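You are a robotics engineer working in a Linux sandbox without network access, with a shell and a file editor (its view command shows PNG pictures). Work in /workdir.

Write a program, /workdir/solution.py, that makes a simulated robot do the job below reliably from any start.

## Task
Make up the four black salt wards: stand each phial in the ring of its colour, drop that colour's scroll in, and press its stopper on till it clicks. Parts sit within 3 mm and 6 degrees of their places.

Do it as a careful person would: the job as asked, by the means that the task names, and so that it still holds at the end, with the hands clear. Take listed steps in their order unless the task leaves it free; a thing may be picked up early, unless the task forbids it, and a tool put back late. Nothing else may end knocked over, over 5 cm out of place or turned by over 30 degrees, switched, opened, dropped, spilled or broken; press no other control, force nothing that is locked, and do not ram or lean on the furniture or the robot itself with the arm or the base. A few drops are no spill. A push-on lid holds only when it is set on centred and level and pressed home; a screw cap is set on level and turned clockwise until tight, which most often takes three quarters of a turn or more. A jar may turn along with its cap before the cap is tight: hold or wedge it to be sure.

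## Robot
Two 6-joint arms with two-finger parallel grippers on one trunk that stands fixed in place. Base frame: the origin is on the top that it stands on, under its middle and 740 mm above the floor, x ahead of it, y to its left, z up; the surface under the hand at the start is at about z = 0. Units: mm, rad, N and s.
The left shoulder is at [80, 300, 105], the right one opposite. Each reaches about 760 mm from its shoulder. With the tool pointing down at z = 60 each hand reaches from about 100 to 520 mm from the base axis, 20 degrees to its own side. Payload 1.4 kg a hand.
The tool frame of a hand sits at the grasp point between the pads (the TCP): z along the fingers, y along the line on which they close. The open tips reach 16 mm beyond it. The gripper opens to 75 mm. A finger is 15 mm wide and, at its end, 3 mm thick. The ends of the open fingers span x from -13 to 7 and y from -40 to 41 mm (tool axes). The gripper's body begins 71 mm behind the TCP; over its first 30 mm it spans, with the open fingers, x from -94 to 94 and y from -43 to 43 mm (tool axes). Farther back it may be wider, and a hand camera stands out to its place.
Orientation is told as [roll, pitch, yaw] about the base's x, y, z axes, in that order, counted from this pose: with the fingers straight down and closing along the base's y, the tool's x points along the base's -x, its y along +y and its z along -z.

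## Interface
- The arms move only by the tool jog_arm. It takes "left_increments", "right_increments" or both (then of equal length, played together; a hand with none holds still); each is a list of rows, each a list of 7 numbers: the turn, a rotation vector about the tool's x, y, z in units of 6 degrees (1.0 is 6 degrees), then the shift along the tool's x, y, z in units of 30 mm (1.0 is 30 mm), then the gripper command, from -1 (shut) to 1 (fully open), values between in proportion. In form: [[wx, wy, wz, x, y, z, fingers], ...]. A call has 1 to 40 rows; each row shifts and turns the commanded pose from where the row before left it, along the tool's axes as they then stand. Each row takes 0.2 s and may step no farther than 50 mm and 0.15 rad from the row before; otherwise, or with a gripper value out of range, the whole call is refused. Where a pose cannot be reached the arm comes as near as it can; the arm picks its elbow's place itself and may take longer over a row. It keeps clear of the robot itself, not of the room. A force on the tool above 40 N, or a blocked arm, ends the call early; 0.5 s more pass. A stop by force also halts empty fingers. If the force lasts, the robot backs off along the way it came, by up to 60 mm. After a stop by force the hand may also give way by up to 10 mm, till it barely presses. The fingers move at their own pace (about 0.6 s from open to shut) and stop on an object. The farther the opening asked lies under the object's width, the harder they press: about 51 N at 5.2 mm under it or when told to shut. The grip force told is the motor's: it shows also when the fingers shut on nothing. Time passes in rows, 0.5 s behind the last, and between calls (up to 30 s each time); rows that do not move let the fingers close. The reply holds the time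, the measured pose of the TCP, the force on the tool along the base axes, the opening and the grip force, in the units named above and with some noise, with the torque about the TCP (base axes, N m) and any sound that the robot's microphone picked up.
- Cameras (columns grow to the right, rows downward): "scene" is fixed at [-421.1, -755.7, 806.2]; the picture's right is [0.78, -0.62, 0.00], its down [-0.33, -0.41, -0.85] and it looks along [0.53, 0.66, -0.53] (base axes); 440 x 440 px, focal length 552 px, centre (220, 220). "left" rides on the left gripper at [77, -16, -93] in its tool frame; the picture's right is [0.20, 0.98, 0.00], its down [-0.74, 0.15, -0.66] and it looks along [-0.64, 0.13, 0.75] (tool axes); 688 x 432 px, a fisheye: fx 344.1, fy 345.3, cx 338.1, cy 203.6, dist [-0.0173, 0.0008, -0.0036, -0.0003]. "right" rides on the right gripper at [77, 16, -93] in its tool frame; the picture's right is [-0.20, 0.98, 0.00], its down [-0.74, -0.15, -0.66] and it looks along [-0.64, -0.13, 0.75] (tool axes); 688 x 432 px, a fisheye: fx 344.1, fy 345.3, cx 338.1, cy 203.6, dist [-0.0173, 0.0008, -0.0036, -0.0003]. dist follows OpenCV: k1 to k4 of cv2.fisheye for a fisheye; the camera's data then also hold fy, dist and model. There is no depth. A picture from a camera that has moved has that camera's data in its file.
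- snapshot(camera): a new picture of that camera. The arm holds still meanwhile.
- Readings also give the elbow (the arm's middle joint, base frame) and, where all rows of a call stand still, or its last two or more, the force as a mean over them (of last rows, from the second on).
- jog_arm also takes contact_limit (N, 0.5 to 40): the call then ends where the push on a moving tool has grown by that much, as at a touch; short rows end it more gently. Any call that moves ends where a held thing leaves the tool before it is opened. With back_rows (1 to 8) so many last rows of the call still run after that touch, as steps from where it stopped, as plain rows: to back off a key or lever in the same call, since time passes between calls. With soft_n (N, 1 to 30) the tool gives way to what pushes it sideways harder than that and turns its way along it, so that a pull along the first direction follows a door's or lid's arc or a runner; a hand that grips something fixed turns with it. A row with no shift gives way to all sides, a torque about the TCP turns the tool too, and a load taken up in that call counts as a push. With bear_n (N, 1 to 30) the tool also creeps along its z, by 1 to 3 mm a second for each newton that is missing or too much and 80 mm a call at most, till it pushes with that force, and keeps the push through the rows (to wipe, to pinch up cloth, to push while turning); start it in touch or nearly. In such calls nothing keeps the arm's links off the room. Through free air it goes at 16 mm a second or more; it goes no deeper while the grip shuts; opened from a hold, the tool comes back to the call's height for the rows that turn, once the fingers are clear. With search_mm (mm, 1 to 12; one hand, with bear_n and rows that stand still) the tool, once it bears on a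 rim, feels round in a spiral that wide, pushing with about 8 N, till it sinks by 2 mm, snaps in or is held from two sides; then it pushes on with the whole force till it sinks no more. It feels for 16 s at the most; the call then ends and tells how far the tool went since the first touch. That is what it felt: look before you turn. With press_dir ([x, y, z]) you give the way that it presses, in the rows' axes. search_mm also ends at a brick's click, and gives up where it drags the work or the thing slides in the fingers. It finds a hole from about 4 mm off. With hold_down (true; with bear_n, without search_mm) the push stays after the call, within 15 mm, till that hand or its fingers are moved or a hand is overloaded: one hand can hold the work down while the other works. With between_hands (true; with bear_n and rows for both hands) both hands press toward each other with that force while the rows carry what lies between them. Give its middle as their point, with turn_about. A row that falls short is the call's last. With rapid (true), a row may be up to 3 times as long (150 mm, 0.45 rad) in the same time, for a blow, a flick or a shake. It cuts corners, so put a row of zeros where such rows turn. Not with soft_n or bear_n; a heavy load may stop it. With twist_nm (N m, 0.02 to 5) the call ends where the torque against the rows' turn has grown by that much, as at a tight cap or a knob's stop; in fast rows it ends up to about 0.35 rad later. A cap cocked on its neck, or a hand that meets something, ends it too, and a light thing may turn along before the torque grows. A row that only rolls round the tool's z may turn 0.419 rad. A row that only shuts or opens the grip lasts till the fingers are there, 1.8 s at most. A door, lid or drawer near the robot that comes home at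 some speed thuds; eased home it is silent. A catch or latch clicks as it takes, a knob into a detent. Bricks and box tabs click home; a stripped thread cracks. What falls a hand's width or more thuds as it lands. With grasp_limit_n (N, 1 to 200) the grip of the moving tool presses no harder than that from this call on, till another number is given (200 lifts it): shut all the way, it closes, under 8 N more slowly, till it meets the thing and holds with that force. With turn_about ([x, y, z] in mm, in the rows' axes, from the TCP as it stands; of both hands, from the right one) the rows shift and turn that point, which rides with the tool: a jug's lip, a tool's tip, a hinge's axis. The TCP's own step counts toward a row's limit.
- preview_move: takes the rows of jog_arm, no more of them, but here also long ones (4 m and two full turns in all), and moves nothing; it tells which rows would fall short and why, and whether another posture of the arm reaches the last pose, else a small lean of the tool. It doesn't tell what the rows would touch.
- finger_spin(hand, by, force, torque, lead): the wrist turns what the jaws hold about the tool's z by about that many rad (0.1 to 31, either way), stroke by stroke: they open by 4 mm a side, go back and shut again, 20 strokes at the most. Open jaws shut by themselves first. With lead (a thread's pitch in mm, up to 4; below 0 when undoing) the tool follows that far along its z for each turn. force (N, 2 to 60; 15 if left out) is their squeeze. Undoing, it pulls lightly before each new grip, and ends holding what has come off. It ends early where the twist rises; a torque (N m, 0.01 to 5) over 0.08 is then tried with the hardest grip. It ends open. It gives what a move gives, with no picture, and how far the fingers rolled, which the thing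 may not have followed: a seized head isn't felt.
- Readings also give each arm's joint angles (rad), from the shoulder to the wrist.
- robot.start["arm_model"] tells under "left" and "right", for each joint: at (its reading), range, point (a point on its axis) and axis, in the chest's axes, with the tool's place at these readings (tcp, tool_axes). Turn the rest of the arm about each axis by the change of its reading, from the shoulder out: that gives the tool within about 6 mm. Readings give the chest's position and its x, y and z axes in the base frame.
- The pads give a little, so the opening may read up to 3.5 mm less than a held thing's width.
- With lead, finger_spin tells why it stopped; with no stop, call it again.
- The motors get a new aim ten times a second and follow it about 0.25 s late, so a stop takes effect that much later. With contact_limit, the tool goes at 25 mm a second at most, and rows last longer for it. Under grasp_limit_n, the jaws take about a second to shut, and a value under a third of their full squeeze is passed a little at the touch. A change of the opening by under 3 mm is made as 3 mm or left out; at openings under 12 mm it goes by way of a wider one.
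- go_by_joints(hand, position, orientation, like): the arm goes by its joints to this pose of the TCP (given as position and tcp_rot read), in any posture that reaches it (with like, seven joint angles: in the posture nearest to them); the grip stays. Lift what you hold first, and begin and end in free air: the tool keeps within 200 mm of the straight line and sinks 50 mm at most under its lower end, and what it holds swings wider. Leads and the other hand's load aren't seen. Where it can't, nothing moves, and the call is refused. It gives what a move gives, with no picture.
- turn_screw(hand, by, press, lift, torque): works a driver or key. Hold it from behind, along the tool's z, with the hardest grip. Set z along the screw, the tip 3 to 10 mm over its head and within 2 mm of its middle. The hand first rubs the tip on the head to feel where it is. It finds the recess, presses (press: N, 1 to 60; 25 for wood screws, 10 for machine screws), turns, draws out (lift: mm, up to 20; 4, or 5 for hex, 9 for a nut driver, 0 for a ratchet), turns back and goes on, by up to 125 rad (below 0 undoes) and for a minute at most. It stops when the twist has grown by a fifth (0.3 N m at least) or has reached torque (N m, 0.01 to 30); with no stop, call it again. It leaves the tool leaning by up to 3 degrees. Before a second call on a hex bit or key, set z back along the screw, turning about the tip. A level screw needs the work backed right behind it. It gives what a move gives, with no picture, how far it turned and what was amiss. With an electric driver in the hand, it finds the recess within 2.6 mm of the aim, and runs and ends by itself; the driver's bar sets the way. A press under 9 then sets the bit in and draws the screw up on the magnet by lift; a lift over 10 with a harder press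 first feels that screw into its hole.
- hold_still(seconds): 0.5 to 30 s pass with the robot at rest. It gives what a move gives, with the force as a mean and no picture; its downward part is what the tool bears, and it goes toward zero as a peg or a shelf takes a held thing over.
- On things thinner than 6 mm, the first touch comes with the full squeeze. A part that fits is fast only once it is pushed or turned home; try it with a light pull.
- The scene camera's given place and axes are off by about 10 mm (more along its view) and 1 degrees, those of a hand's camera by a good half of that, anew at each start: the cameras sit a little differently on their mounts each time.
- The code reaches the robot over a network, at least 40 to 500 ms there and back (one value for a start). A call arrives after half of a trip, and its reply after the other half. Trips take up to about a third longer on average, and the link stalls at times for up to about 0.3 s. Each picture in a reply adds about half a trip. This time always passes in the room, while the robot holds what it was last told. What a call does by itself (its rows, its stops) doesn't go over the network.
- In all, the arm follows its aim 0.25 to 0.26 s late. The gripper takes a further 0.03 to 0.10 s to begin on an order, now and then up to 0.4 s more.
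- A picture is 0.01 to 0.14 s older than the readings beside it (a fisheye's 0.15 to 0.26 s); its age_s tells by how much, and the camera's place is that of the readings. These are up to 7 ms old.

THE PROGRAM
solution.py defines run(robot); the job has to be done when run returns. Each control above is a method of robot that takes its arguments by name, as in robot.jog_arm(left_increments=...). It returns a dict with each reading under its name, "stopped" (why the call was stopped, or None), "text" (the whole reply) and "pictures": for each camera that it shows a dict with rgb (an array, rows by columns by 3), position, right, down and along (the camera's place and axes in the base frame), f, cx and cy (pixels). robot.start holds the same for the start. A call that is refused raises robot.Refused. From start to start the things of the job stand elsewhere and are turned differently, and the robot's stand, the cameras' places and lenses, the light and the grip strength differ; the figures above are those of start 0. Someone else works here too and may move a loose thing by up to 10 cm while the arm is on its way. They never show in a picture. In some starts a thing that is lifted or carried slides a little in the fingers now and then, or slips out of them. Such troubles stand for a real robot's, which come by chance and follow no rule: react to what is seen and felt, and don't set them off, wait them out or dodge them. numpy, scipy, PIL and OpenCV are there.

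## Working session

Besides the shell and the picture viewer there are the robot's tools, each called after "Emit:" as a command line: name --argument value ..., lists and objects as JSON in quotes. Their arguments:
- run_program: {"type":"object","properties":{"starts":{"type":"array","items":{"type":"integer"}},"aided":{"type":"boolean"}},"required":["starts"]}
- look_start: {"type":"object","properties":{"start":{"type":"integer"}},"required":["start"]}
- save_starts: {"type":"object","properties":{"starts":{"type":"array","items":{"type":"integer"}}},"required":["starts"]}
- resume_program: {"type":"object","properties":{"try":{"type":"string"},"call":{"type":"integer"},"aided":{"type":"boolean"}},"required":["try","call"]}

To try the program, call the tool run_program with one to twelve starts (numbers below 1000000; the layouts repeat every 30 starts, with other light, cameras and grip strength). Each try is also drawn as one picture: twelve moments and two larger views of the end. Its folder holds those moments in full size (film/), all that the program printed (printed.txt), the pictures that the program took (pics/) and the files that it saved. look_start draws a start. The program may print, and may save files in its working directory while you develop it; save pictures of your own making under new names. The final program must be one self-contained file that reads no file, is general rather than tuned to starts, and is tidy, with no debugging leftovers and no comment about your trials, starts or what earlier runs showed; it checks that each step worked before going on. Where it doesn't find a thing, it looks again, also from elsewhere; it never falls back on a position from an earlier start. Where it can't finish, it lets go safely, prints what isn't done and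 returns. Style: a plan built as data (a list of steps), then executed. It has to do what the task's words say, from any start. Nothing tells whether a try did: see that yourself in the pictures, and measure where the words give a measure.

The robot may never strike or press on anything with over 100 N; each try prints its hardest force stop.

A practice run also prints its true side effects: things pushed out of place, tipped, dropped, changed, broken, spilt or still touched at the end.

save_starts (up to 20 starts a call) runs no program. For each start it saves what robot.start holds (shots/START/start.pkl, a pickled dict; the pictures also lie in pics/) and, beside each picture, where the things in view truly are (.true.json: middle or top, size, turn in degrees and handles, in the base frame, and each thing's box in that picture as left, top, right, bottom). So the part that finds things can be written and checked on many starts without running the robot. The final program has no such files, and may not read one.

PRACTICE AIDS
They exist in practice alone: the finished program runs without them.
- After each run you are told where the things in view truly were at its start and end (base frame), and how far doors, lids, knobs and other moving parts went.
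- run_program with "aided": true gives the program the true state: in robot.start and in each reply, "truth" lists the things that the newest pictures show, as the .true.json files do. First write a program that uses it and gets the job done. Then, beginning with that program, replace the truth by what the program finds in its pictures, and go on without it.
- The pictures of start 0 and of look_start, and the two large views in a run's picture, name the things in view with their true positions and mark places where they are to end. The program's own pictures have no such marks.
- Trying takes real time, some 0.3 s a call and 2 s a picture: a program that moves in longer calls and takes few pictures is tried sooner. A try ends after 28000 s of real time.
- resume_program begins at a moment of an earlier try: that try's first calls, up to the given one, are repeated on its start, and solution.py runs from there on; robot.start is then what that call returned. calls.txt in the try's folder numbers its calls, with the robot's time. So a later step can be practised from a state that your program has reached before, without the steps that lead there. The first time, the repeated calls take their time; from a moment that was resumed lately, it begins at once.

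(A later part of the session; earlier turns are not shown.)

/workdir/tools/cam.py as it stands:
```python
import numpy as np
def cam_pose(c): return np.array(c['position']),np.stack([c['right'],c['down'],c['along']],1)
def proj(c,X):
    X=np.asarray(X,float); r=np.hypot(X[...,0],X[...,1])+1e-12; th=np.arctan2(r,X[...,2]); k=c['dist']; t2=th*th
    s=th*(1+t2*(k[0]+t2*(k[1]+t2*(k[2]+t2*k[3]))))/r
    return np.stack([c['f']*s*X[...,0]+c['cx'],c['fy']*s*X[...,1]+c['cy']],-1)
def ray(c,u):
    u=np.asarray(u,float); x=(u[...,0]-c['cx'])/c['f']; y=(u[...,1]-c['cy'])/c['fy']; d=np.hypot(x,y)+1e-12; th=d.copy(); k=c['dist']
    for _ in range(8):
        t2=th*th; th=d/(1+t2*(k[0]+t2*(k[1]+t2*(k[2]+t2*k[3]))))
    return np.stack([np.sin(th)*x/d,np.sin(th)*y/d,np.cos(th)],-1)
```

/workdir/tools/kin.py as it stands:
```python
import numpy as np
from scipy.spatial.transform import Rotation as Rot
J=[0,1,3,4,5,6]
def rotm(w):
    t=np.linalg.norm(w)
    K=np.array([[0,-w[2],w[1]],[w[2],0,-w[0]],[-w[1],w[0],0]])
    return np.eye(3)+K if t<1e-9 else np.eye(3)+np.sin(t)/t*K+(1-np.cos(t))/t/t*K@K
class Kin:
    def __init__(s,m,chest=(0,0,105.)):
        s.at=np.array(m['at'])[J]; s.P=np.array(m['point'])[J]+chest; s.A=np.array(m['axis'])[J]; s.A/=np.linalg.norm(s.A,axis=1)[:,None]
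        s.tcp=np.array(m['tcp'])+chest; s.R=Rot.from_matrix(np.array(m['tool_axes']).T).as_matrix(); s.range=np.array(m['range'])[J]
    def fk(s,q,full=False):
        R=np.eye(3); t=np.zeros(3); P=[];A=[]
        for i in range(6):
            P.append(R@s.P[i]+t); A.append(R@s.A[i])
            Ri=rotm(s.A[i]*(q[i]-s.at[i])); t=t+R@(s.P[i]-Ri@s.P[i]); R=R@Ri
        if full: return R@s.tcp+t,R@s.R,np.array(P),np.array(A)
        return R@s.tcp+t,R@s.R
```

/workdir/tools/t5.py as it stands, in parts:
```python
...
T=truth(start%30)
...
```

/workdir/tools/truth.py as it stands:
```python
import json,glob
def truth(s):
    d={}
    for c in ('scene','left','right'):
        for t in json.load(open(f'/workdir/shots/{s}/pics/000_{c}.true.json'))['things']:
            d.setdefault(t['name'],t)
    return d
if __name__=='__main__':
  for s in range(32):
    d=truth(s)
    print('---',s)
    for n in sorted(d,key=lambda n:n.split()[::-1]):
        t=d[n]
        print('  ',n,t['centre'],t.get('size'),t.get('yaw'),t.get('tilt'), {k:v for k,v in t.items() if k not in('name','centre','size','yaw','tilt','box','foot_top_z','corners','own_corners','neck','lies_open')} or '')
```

View /workdir/v/a.png

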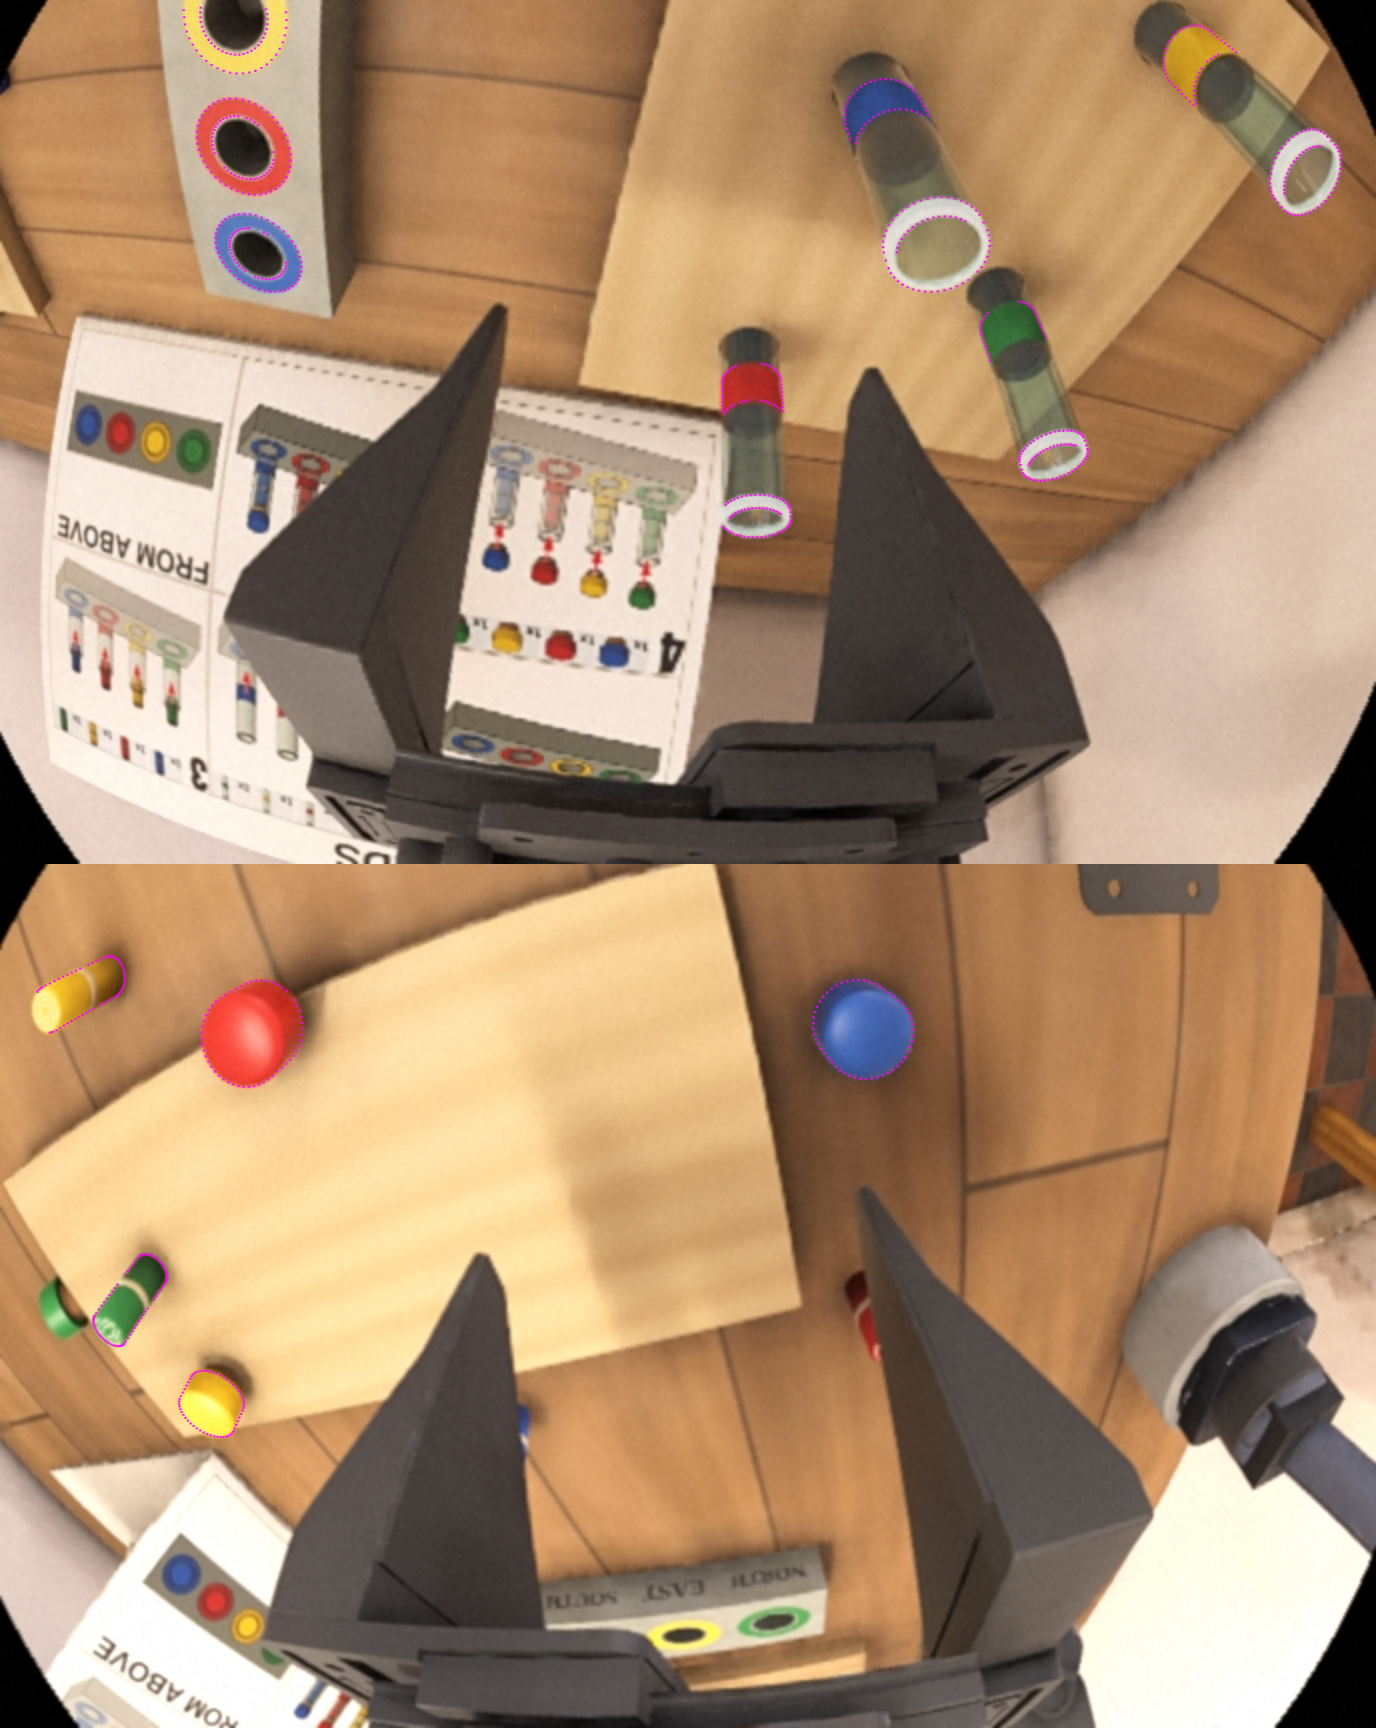

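```bash
cd /workdir
cat > tools/t6.py <<'E'
import sys; sys.path.insert(0,'tools')
from base import *
from kin import *
from scipy.optimize import least_squares
np.set_printoptions(precision=2,suppress=True,linewidth=200)
def torques(k,q):
    p,R,P,A=k.fk(q,True)
    M=[(1.4,(P[1]+P[2])/2,2),(1.0,(P[2]+P[3])/2,3),(.45,(P[3]+P[4])/2,4),(.4,P[4]*.3+P[5]*.7,5),(.7,p+R@[-40,0,-90],6)]
    return np.array([sum(A[j]@np.cross(c-P[j],[0,0,-9.81e-3*m]) for m,c,n in M if j<n) for j in range(6)])
if __name__=='__main__':
  run,start=sys.argv[1],int(sys.argv[2])
  st=pickle.load(open(f'shots/{start%30}/start.pkl','rb'))
  PS=pickle.load(open(f'v/poses_{run}.pkl','rb'))
  for h in('left','right'):
    k=Kin(st['arm_model'][h]); S=[p for p in PS if p['hand']==h]
    tau=np.array([torques(k,p['q']) for p in S]); Q=np.array([p['q'] for p in S]); dq=np.sign(np.diff(np.vstack([k.at,Q]),axis=0))
    for name,use in(('mount',()),('+offs',(0,)),('+flex',(0,1)),('+play',(0,1,2)),('+lash',(0,1,2,3))):
        def res(z,raw=False):
            out=[]
            for i,p in enumerate(S):
                d=sum(z[6+6*u:12+6*u]*f for u,f in enumerate((1,tau[i],np.tanh(tau[i]/.05),dq[i])) if u in use)*np.pi/180
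                p0,Ra=k.fk(p['q']); p1,Rb=k.fk(p['q']+d)
                tm=Ra.T@(p['t0']-p0)+z[:3]; Rm=rotm(np.radians(z[3:6]))@Ra.T@p['R0']
                r=np.r_[p['t']-p1-Rb@tm,200*Rot.from_matrix(p['R']@(Rb@Rm).T).as_rotvec()]
                out.append(r if raw else np.linalg.solve(np.linalg.cholesky(p['cov']+np.eye(6)*.04),r))
            return np.array(out) if raw else np.r_[np.concatenate(out),z[:3]/8,z[3:6]/1,z[6:]/2]
        s=least_squares(res,np.zeros(30)); r=res(s.x,True)
        print(h,name,'rms mm',r[:,:3].std(0),'deg',np.degrees(r[:,3:].std(0)/200),'chi %.1f'%np.sqrt(2*s.cost/r.size))
        if len(use)in(1,2,4): print(s.x.reshape(-1,6)[:len(use)+1])
    print(tau.min(0),tau.max(0))
E
python3 tools/t6.py 005_start0 0
```

```text
left mount rms mm [1.71 4.85 2.5 ] deg [1.15 0.92 0.21] chi 13.4
left +offs rms mm [1.68 4.12 2.26] deg [0.43 0.23 0.17] chi 9.4
[[ 4.49 -6.51 -5.58  0.23  0.18  0.08]
 [-0.99  2.63 -1.85  2.72  0.78 -0.54]]
left +flex rms mm [1.62 4.07 1.32] deg [0.44 0.27 0.19] chi 8.2
[[  3.42  -5.99   0.64   0.3   -1.06   0.08]
 [ -0.88   4.21  -7.29   4.72   0.84  -0.43]
 [  0.    -0.19   0.76   0.12 -33.99   1.29]]
left +play rms mm [1.58 3.95 1.45] deg [0.49 0.32 0.22] chi 7.9
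left +lash rms mm [1.62 3.73 1.45] deg [0.45 0.37 0.23] chi 7.5
[[ 0.6  -6.08  3.98  0.42 -2.13 -0.02]
 [-0.83  2.11 -3.87  5.04  0.95 -0.46]
 [-0.   -0.19  0.81  0.54  0.82  0.01]
 [ 0.    2.11 -3.87  0.73 -3.89  0.17]
 [-0.24  0.   -0.02  0.06 -0.29  0.03]]
[ 0.    4.    5.07  0.1  -0.04 -0.  ] [0.   9.88 6.1  1.09 0.02 0.  ]
right mount rms mm [3.59 7.6  3.46] deg [1.09 0.86 0.23] chi 15.8
right +offs rms mm [1.81 5.58 2.12] deg [0.47 0.33 0.21] chi 10.1
[[  1.63   4.23 -15.71  -1.26   2.27  -0.57]
 [ -2.7    2.13   0.96   0.24  -0.68  -1.27]]
right +flex rms mm [1.24 5.59 1.35] deg [0.42 0.44 0.21] chi 9.4
[[  5.11   4.9  -13.96  -0.8    1.55  -0.64]
 [ -2.85   5.78  -1.06   1.31  -1.1   -1.33]
 [ -0.    -0.31   0.06   0.4   -8.72  -0.39]]
right +play rms mm [1.15 5.51 1.4 ] deg [0.52 0.48 0.22] chi 9.2
right +lash rms mm [1.13 5.23 1.53] deg [0.63 0.38 0.2 ] chi 8.6
[[  1.47   3.06 -10.02  -1.42   0.9   -0.68]
 [ -2.34   2.59  -0.98  12.98  -0.43  -0.99]
 [  0.    -0.31   0.27   1.01   0.28  -0.33]
 [  0.     2.59  -0.98 -11.13  -1.94  -6.44]
 [ -0.36   0.06  -0.07   0.01  -0.34   0.  ]]
[ 0.    5.04  5.13  0.09 -0.02 -0.  ] [0.   9.97 6.25 1.19 0.02 0.  ]
```

```bash
cd /workdir && cat > tools/t7.py <<'E'
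import sys; sys.path.insert(0,'tools')
from base import *
from kin import *
from t6 import torques
from scipy.optimize import least_squares
np.set_printoptions(precision=2,suppress=True,linewidth=200)
run,start=sys.argv[1],int(sys.argv[2])
st=pickle.load(open(f'shots/{start%30}/start.pkl','rb'))
PS=pickle.load(open(f'v/poses_{run}.pkl','rb'))
for h in('left','right'):
    k=Kin(st['arm_model'][h]); S=[p for p in PS if p['hand']==h]
    tau=np.array([torques(k,p['q']) for p in S]); Q=np.array([p['q'] for p in S]); dq=np.sign(np.diff(np.vstack([k.at,Q]),axis=0))
    tau=tau/[1,5,5,1,1,1]
    for name,use in(('+offs',(0,)),('+flex',(0,1)),('+lash',(0,1,2)),('+gain',(0,1,2,3))):
        def res(z,raw=False):
            out=[]
            for i,p in enumerate(S):
                d=sum(z[12+6*u:18+6*u]*f for u,f in enumerate((1,tau[i],dq[i],Q[i]-k.at)) if u in use)*np.pi/180
                p0,Ra=k.fk(p['q']); p1,Rb=k.fk(p['q']+d); B=rotm(np.radians(z[9:12])); p1=B@(p1-k.P[0])+k.P[0]+z[6:9]; Rb=B@Rb
                tm=Ra.T@(p['t0']-p0)+z[:3]; Rm=rotm(np.radians(z[3:6]))@Ra.T@p['R0']
                r=np.r_[p['t']-p1-Rb@tm,200*Rot.from_matrix(p['R']@(Rb@Rm).T).as_rotvec()]
                out.append(r if raw else np.linalg.solve(np.linalg.cholesky(p['cov']+np.eye(6)*.04),r))
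            return np.array(out) if raw else np.r_[np.concatenate(out),z[:3]/8,z[3:6]/1,z[6:9]/20,z[9:]/2]
        s=least_squares(res,np.zeros(36)); r=res(s.x,True)
        print(h,name,'rms mm',r[:,:3].std(0),'deg',np.degrees(r[:,3:].std(0)/200),'chi %.1f'%np.sqrt(2*s.cost/r.size))
        if len(use)in(2,3,4): print(s.x.reshape(-1,6)[:len(use)+2])
E
python3 tools/t7.py 005_start0 0
```

```text
left +offs rms mm [0.4  0.49 0.52] deg [0.07 0.19 0.15] chi 1.8
left +flex rms mm [0.34 0.42 0.32] deg [0.08 0.09 0.15] chi 1.5
[[ 6.22 -3.19 -3.52  0.28 -0.43 -0.05]
 [18.25 -1.43 -5.75  0.06 -0.89 -0.06]
 [ 0.06  0.47  0.68  4.27  0.7   0.46]
 [-0.    0.13 -0.86  0.8   0.58  1.58]]
left +lash rms mm [0.22 0.35 0.33] deg [0.06 0.07 0.08] chi 1.1
[[ 5.81 -3.27 -3.18  0.31 -0.39 -0.06]
 [18.14 -1.17 -6.52  0.06 -0.96 -0.07]
 [ 0.07  0.44  0.33  4.49  0.71  0.49]
 [-0.    0.17 -0.72  0.78  0.59  0.31]
 [-0.11 -0.02  0.01 -0.03 -0.05 -0.04]]
left +gain rms mm [0.25 0.34 0.28] deg [0.05 0.06 0.08] chi 1.1
[[ 5.83 -3.34 -3.6   0.29 -0.38 -0.09]
 [18.23 -1.06 -5.69  0.06 -0.98 -0.08]
 [ 0.08 -0.36  0.8   4.23  0.69  0.47]
 [-0.    0.65 -0.97  0.95  0.36  0.2 ]
 [-0.1  -0.03  0.01 -0.03 -0.04 -0.04]
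 [-0.01 -0.6   0.24  0.43 -1.19 -0.01]]
right +offs rms mm [0.48 0.83 0.57] deg [0.15 0.16 0.17] chi 2.1
right +flex rms mm [0.58 0.87 0.48] deg [0.13 0.16 0.16] chi 1.9
[[ 6.95  4.57  0.56  0.02  0.14 -0.11]
 [23.65 -1.08 -7.81  0.59 -0.18 -0.43]
 [-0.43  0.81  0.27  6.06 -1.41 -0.04]
 [-0.   -0.15 -1.07  0.77 -0.6  -0.04]]
right +lash rms mm [0.41 0.71 0.46] deg [0.12 0.16 0.1 ] chi 1.4
[[  5.91   4.08   0.88  -0.05   0.2   -0.18]
 [ 23.46  -1.49 -10.02   0.67  -0.25  -0.33]
 [ -0.33   0.57  -1.05   6.58  -1.31   0.15]
 [ -0.    -0.04  -0.2    0.61  -1.23  -0.04]
 [ -0.15  -0.03   0.01  -0.03   0.02   0.  ]]
right +gain rms mm [0.42 0.66 0.51] deg [0.11 0.17 0.07] chi 1.3
[[  5.81   4.14   0.65  -0.1    0.23  -0.18]
 [ 24.05  -0.84 -12.59   0.66  -0.16  -0.39]
 [ -0.39  -0.33  -0.92   7.02  -1.24   0.13]
 [  0.     0.3   -0.55   0.18  -1.42  -0.03]
 [ -0.15  -0.04   0.    -0.02   0.02   0.01]
 [  0.18  -0.47  -0.1   -0.68   1.36  -0.11]]
```

```bash
cd /workdir && df -h /workdir | tail -1
mkdir -p src && cat > src/a_head.py <<'E'
"""Make up the four black salt wards.

The hand cameras survey the table, and the same pictures calibrate the arms. Each step of the plan then
looks for its part, picks it, sets it in its place and checks the outcome.
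"""
import itertools
from dataclasses import dataclass, field

import cv2
import numpy as np
from scipy import sparse
from scipy.optimize import least_squares
from scipy.spatial.transform import Rotation

HANDS = ("left", "right")
COLOURS = ("red", "green", "blue", "yellow")
UP = np.array([0.0, 0.0, 1.0])
DEG = np.pi / 180
E
cat > src/b_geom.py <<'E'
# ---------------------------------------------------------------- geometry

def unit(v):
    return v / np.linalg.norm(v, axis=-1, keepdims=True)


def skew(v):
    return np.cross(np.eye(3), np.asarray(v, float)[..., None, :])


def turn(vector):
    """Rotation matrices of rotation vectors."""
    k = skew(vector)
    angle = np.linalg.norm(vector, axis=-1)[..., None, None] + 1e-12
    return np.eye(3) + np.sin(angle) / angle * k + (1 - np.cos(angle)) / angle ** 2 * (k @ k)


def rotvec(matrix):
    return Rotation.from_matrix(matrix).as_rotvec()


def frame(rotation=np.eye(3), position=np.zeros(3)):
    """Homogeneous poses of rotations and positions."""
    rotation, position = np.asarray(rotation), np.asarray(position)
    pose = np.zeros(np.broadcast_shapes(rotation.shape[:-2], position.shape[:-1]) + (4, 4))
    pose[..., :3, :3], pose[..., :3, 3], pose[..., 3, 3] = rotation, position, 1
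    return pose


def apply(pose, points):
    return points @ np.swapaxes(pose[..., :3, :3], -1, -2) + (pose[..., None, :3, 3] if pose.ndim > 2 else pose[:3, 3])


def shifted(pose, by):
    return frame(position=by) @ pose


def across(axis):
    """Two unit vectors at right angles to each other and to the axis."""
    first = unit(np.cross([0, 1.0, 0] if abs(axis[1]) < 0.9 else [1.0, 0, 0], axis))
    return first, np.cross(axis, first)


def angle_about(axis, start, end):
    sine = (np.cross(start, end) * axis).sum(-1)
    return np.arctan2(sine, (start * end).sum(-1) - (start * axis).sum(-1) * (end * axis).sum(-1))


def attitude(heading, lean, axis=UP):
    """Tool axes for fingers that point down the axis, face the heading about it and lean forward."""
    heading, lean = np.asarray(heading, float)[..., None], np.asarray(lean, float)[..., None]
    about = np.column_stack([*across(axis), axis])
    return about @ turn(heading * UP) @ turn(lean * [0, -1, 0]) @ np.diag([-1.0, 1, -1])


class Chain:
    """An arm's nominal kinematics: a waist, three parallel pitch joints and a two-joint wrist."""

    MASSES = np.array([0.0, 1.4, 1.0, 0.45, 0.4, 0.7])

    def __init__(self, model, chest):
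        self.used = [i for i, axis in enumerate(model["axis"]) if any(axis)]
        self.home = np.array(model["at"])[self.used]
        self.limits = np.array(model["range"])[self.used]
        self.points = np.array(model["point"])[self.used] + chest
        self.axes = unit(np.array(model["axis"])[self.used])
        self.tcp = frame(turn(rotvec(np.transpose(model["tool_axes"]))), np.add(model["tcp"], chest))
        self.wrist = self.points[4] + self.axes[4] * (self.axes[4] @ (self.points[5] - self.points[4]))
        self.base = self.points[0] * [1, 1, 0]

    def forward(self, q):
        """Tool poses, joint points and joint axes at these joint angles."""
        turns = turn((q - self.home)[..., None] * self.axes)
        steps = frame(turns, self.points - np.einsum("...ij,...j->...i", turns, self.points))
        links = np.stack(list(itertools.accumulate(np.moveaxis(steps, -3, 0), np.matmul)), -3)
        points = np.einsum("...ij,...j->...i", links[..., :3, :3], self.points) + links[..., :3, 3]
        return links[..., 5, :, :] @ self.tcp, points, np.einsum("...ij,...j->...i", links[..., :3, :3], self.axes)

    def inverse(self, poses):
        """Joint angles (elbow up) for an array of tool poses; NaN beyond the reach."""
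        motion = poses @ np.linalg.inv(self.tcp)
        normal = self.axes[1]
        outward = np.cross(normal, UP)
        wrist = motion[:, :3, :3] @ self.wrist + motion[:, :3, 3] - self.base
        waist = angle_about(self.axes[0], outward, wrist)
        rest = turn(-waist[:, None] * self.axes[0]) @ motion[:, :3, :3]
        cross_axis = np.cross(normal, rest @ self.axes[5]) * np.sign(np.cross(normal, self.axes[5]) @ self.axes[4])
        pitch = angle_about(normal, self.axes[4], cross_axis)
        rest = turn(-pitch[:, None] * normal) @ rest
        side = angle_about(self.axes[4], self.axes[5], rest @ self.axes[5])
        rest = turn(-side[:, None] * self.axes[4]) @ rest
        roll = angle_about(self.axes[5], self.axes[4], rest @ self.axes[4])
        shoulder, elbow, tip, hub = (np.vstack([self.points[1:4], self.wrist]) - self.base) @ (outward + 1j * UP)
        upper, fore = elbow - shoulder, tip - elbow
        span = np.hypot(wrist[:, 0], wrist[:, 1]) + 1j * wrist[:, 2] + (tip - hub) * np.exp(-1j * pitch) - shoulder
        cosine = (abs(upper) ** 2 + abs(span) ** 2 - abs(fore) ** 2) / (2 * abs(upper) * abs(span))
        with np.errstate(invalid="ignore"):
            raised = abs(upper) * unit(span[:, None])[:, 0] * np.exp(1j * np.arccos(cosine))
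            first, second = np.angle(upper / raised), np.angle(fore / (span - raised))
        return self.home + np.column_stack([waist, first, second - first, pitch - second, side, roll])

    def slack(self, q):
        """How far the joints are from their nearest stop (rad); below zero where there is no solution."""
        return np.nan_to_num(np.minimum(q - self.limits[:, 0], self.limits[:, 1] - q).min(-1), nan=-1)

    def gravity(self, q):
        """Rough torques (N m) that the arm's own weight puts on its joints."""
        tool, points, axes = self.forward(q)
        ends = np.concatenate([points[..., 1:, :], tool[..., None, :3, 3]], -2)
        centres = (points + ends) / 2
        centres[..., 5, :] = tool[..., :3, :3] @ [-40, 0, -90] + tool[..., :3, 3]
        moments = np.cumsum((self.MASSES[:, None] * centres)[..., ::-1, :], -2)[..., ::-1, :]
        levers = moments - np.cumsum(self.MASSES[::-1])[::-1, None] * points
        return (np.cross(levers, -9.81e-3 * UP) * axes).sum(-1)

    def azimuth(self, point):
        return np.arctan2(point[..., 1] - self.base[1], point[..., 0] - self.base[0])
E
cat > tools/rec.py <<'E'
import pickle as _pickle
class Recorder:
    def __init__(self, robot):
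        self._r = robot; self.start = robot.start; self.Refused = robot.Refused
        self.calls = [('start', {}, self._slim(robot.start))]
    def _slim(self, r):
        r = dict(r)
        r['pictures'] = {c: {**p, 'rgb': cv2.imencode('.png', p['rgb'])[1]} for c, p in r.get('pictures', {}).items()}
        return r
    def __getattr__(self, name):
        f = getattr(self._r, name)
        def call(**kw):
            r = f(**kw); self.calls.append((name, kw, self._slim(r))); return r
        return call
    def save(self):
        _pickle.dump(self.calls, open('calls.pkl', 'wb'))
def log(*a):
    with open('log.txt', 'a') as f: print(*a, file=f)
E
cat > tools/load.py <<'E'
import pickle,cv2,glob
def load(run):
    run=glob.glob(f'/workdir/runs/{run}*')[0] if '/' not in run else run
    C=pickle.load(open(run+'/calls.pkl','rb'))
    for n,kw,r in C:
        for p in r.get('pictures',{}).values(): p['rgb']=cv2.imdecode(p['rgb'],cv2.IMREAD_COLOR)
    return C
E
cat > /tmp/t.py <<'E'
import pickle,time
s=pickle.load(open('shots/0/start.pkl','rb'))
for h in HANDS:
    k=Chain(s['arm_model'][h],np.array(s['chest position']))
    q=np.random.uniform([-1.5,0,.3,-1,.4,-2],[1.5,1.2,2.2,1.5,2.7,2],(2000,6))
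    T,P,A=k.forward(q); t=time.time(); q2=k.inverse(T); print(time.time()-t,np.nanpercentile(abs(q2-q).max(1),[50,90,97,100]))
    print(k.gravity(q[:2]),k.gravity(q[0]))
    print(k.inverse(frame(attitude([0,0,1],[0,0,.3]),[[200,k.base[1],150],[390,k.base[1],140],[390,k.base[1],140]])).round(2))
for lean in (0,10,20,30,40,50,60):
    out=[]
    for z in (20,100,130,160,200,240):
        r=np.arange(80,760,5.); q=k.inverse(frame(attitude(0*r,0*r+lean*DEG),np.stack([60+r,0*r-300,0*r+z],1))); ok=(k.slack(q)>0.06)&(q[:,2]>.5)
        out.append(f'{z}:{r[ok].min():.0f}-{r[ok].max():.0f}' if ok.any() else '-')
    print(lean,out)
E
cat src/a_head.py src/b_geom.py /tmp/t.py > /tmp/tt.py; python3 /tmp/tt.py
```

```text
/dev/vda        252G  1.6G   80G   2% /
0.0025522708892822266 [1.40726735e-04 3.06215287e-04 6.19699551e-04 6.28362652e+00]
[[ 0.00000000e+00 -2.25153605e-01 -2.99775277e-01 -9.06968456e-01
  -8.32760683e-02 -2.83917366e-03]
 [ 0.00000000e+00  1.38752112e+01  6.20920360e+00  1.19445713e+00
  -2.23811164e-01  2.59142207e-02]] [ 0.         -0.2251536  -0.29977528 -0.90696846 -0.08327607 -0.00283917]
[[ 0.   -0.33  2.    1.47  1.57  0.  ]
 [ 0.    0.4   1.28  1.46  1.57  0.  ]
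 [ 0.02  0.16  1.57  1.25  1.83  1.  ]]
0.0021696090698242188 [6.58116381e-05 1.50146796e-04 2.47448913e-04 6.28336481e+00]
[[ 0.         12.18225669  5.2764874   0.83384472  0.34711154 -0.01485825]
 [ 0.         12.23276659  5.04095584  1.45434502  0.09333786  0.02523754]] [ 0.         12.18225669  5.2764874   0.83384472  0.34711154 -0.01485825]
[[-0.   -0.33  2.    1.47  1.57 -0.  ]
 [-0.    0.4   1.28  1.46  1.57 -0.  ]
 [-0.02  0.16  1.57  1.25  1.32 -1.  ]]
0 ['20:80-460', '100:80-395', '130:95-355', '160:175-275', '-', '-']
10 ['20:80-500', '100:80-465', '130:80-440', '160:115-400', '200:215-300', '-']
20 ['20:80-545', '100:80-515', '130:80-495', '160:90-475', '200:135-430', '240:220-345']
30 ['20:80-590', '100:80-560', '130:80-545', '160:80-525', '200:100-495', '240:140-460']
40 ['20:110-635', '100:80-605', '130:80-590', '160:80-575', '200:80-550', '240:100-515']
50 ['20:155-675', '100:110-650', '130:100-640', '160:100-625', '200:100-600', '240:100-570']
60 ['20:275-710', '100:165-690', '130:140-680', '160:125-670', '200:125-650', '240:125-625']
```

```bash
cd /workdir && python3 - <<'E'
import re
s=open('src/b_geom.py').read()
s=s.replace("        return self.home + np.column_stack([waist, first, second - first, pitch - second, side, roll])",
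"        return wrap(self.home + np.column_stack([waist, first, second - first, pitch - second, side, roll]))")
s=s.replace("def skew(v):","def wrap(angle):\n    return (angle + np.pi) % (2 * np.pi) - np.pi\n\n\ndef skew(v):")
open('src/b_geom.py','w').write(s)
E
cat > tools/mini.py <<'E'
class Mini:
    def __init__(s, robot, hand):
        s.robot, s.hand = robot, hand
        s.chain = Chain(robot.start['arm_model'][hand], np.array(robot.start['chest position'])); s.take(robot.start); s.cmd = s.read.copy(); s.g = 1.0
    def take(s, r):
        s.r = r; s.read = frame(Rotation.from_euler('xyz', r[s.hand+'_tcp_rot']).as_matrix() @ np.diag([-1., 1, -1]), r[s.hand+'_position']); s.q = np.array(r[s.hand+'_joint angles'])[s.chain.used]
    def follow(s, poses, **kw):
        rows = []
        for T in poses:
            d = np.linalg.inv(s.cmd) @ T; rows.append([*map(float, rotvec(d[:3, :3]) / (6*DEG)), *map(float, d[:3, 3] / 30), s.g]); s.cmd = T
        for k in range(0, len(rows), 40): s.take(s.robot.jog_arm(**{s.hand+'_increments': rows[k:k+40]}, **kw))
        return s.r
    def go(s, T, pad=1):
        q0, q1 = s.chain.inverse(np.array([s.cmd, T])); assert s.chain.slack(q1) > 0, q1
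        n = int(max(np.abs(q1-q0).max()/0.09, np.linalg.norm(T[:3,3]-s.cmd[:3,3])/35, np.linalg.norm(rotvec(T[:3,:3].T@s.cmd[:3,:3]))/0.1))+2
        P = s.chain.forward(q0+np.linspace(0,1,n+1)[1:,None]*(q1-q0))[0]; P[-1] = T
        return s.follow(list(P)+[T]*pad)
    def polar(s, az, r, z, lean=0, spin=0):
        p = s.chain.base+[r*np.cos(az*DEG), r*np.sin(az*DEG), z]
        return frame(attitude((az+spin)*DEG, lean*DEG), p)
E
cat src/a_head.py src/b_geom.py tools/rec.py tools/mini.py > solution.py; cat >> solution.py <<'E'
def run(robot):
    robot=Recorder(robot)
    try:
        L,R=Mini(robot,'left'),Mini(robot,'right')
        L.go(shifted(L.cmd,[-10,0,15])); L.go(L.polar(0,330,165,12))
        R.go(R.polar(0,320,160,10))
        for v in [(-35,320,160,10,0),(-65,170,150,0,-10),(-25,150,150,0,0),(15,150,150,0,0),(50,150,150,0,10),(75,170,150,0,-45),(55,320,160,10,0),(25,330,160,10,40),(25,340,130,0,-20),(-5,340,160,10,0),(0,300,170,30,0),(-30,220,170,10,0)]:
            R.go(R.polar(*v)); robot.snapshot(camera='right')
        for v in [(10,300,170,10,0),(25,190,160,0,0),(-15,190,160,0,-10),(-50,190,160,0,0),(-70,190,160,0,40),(-55,300,170,10,0),(-30,320,170,10,-40),(-25,300,180,30,0),(-10,260,170,10,40),(30,220,170,10,0)]:
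            L.go(L.polar(*v)); robot.snapshot(camera='left')
    finally:
        robot.save()
E
```

```text
(no output)
```

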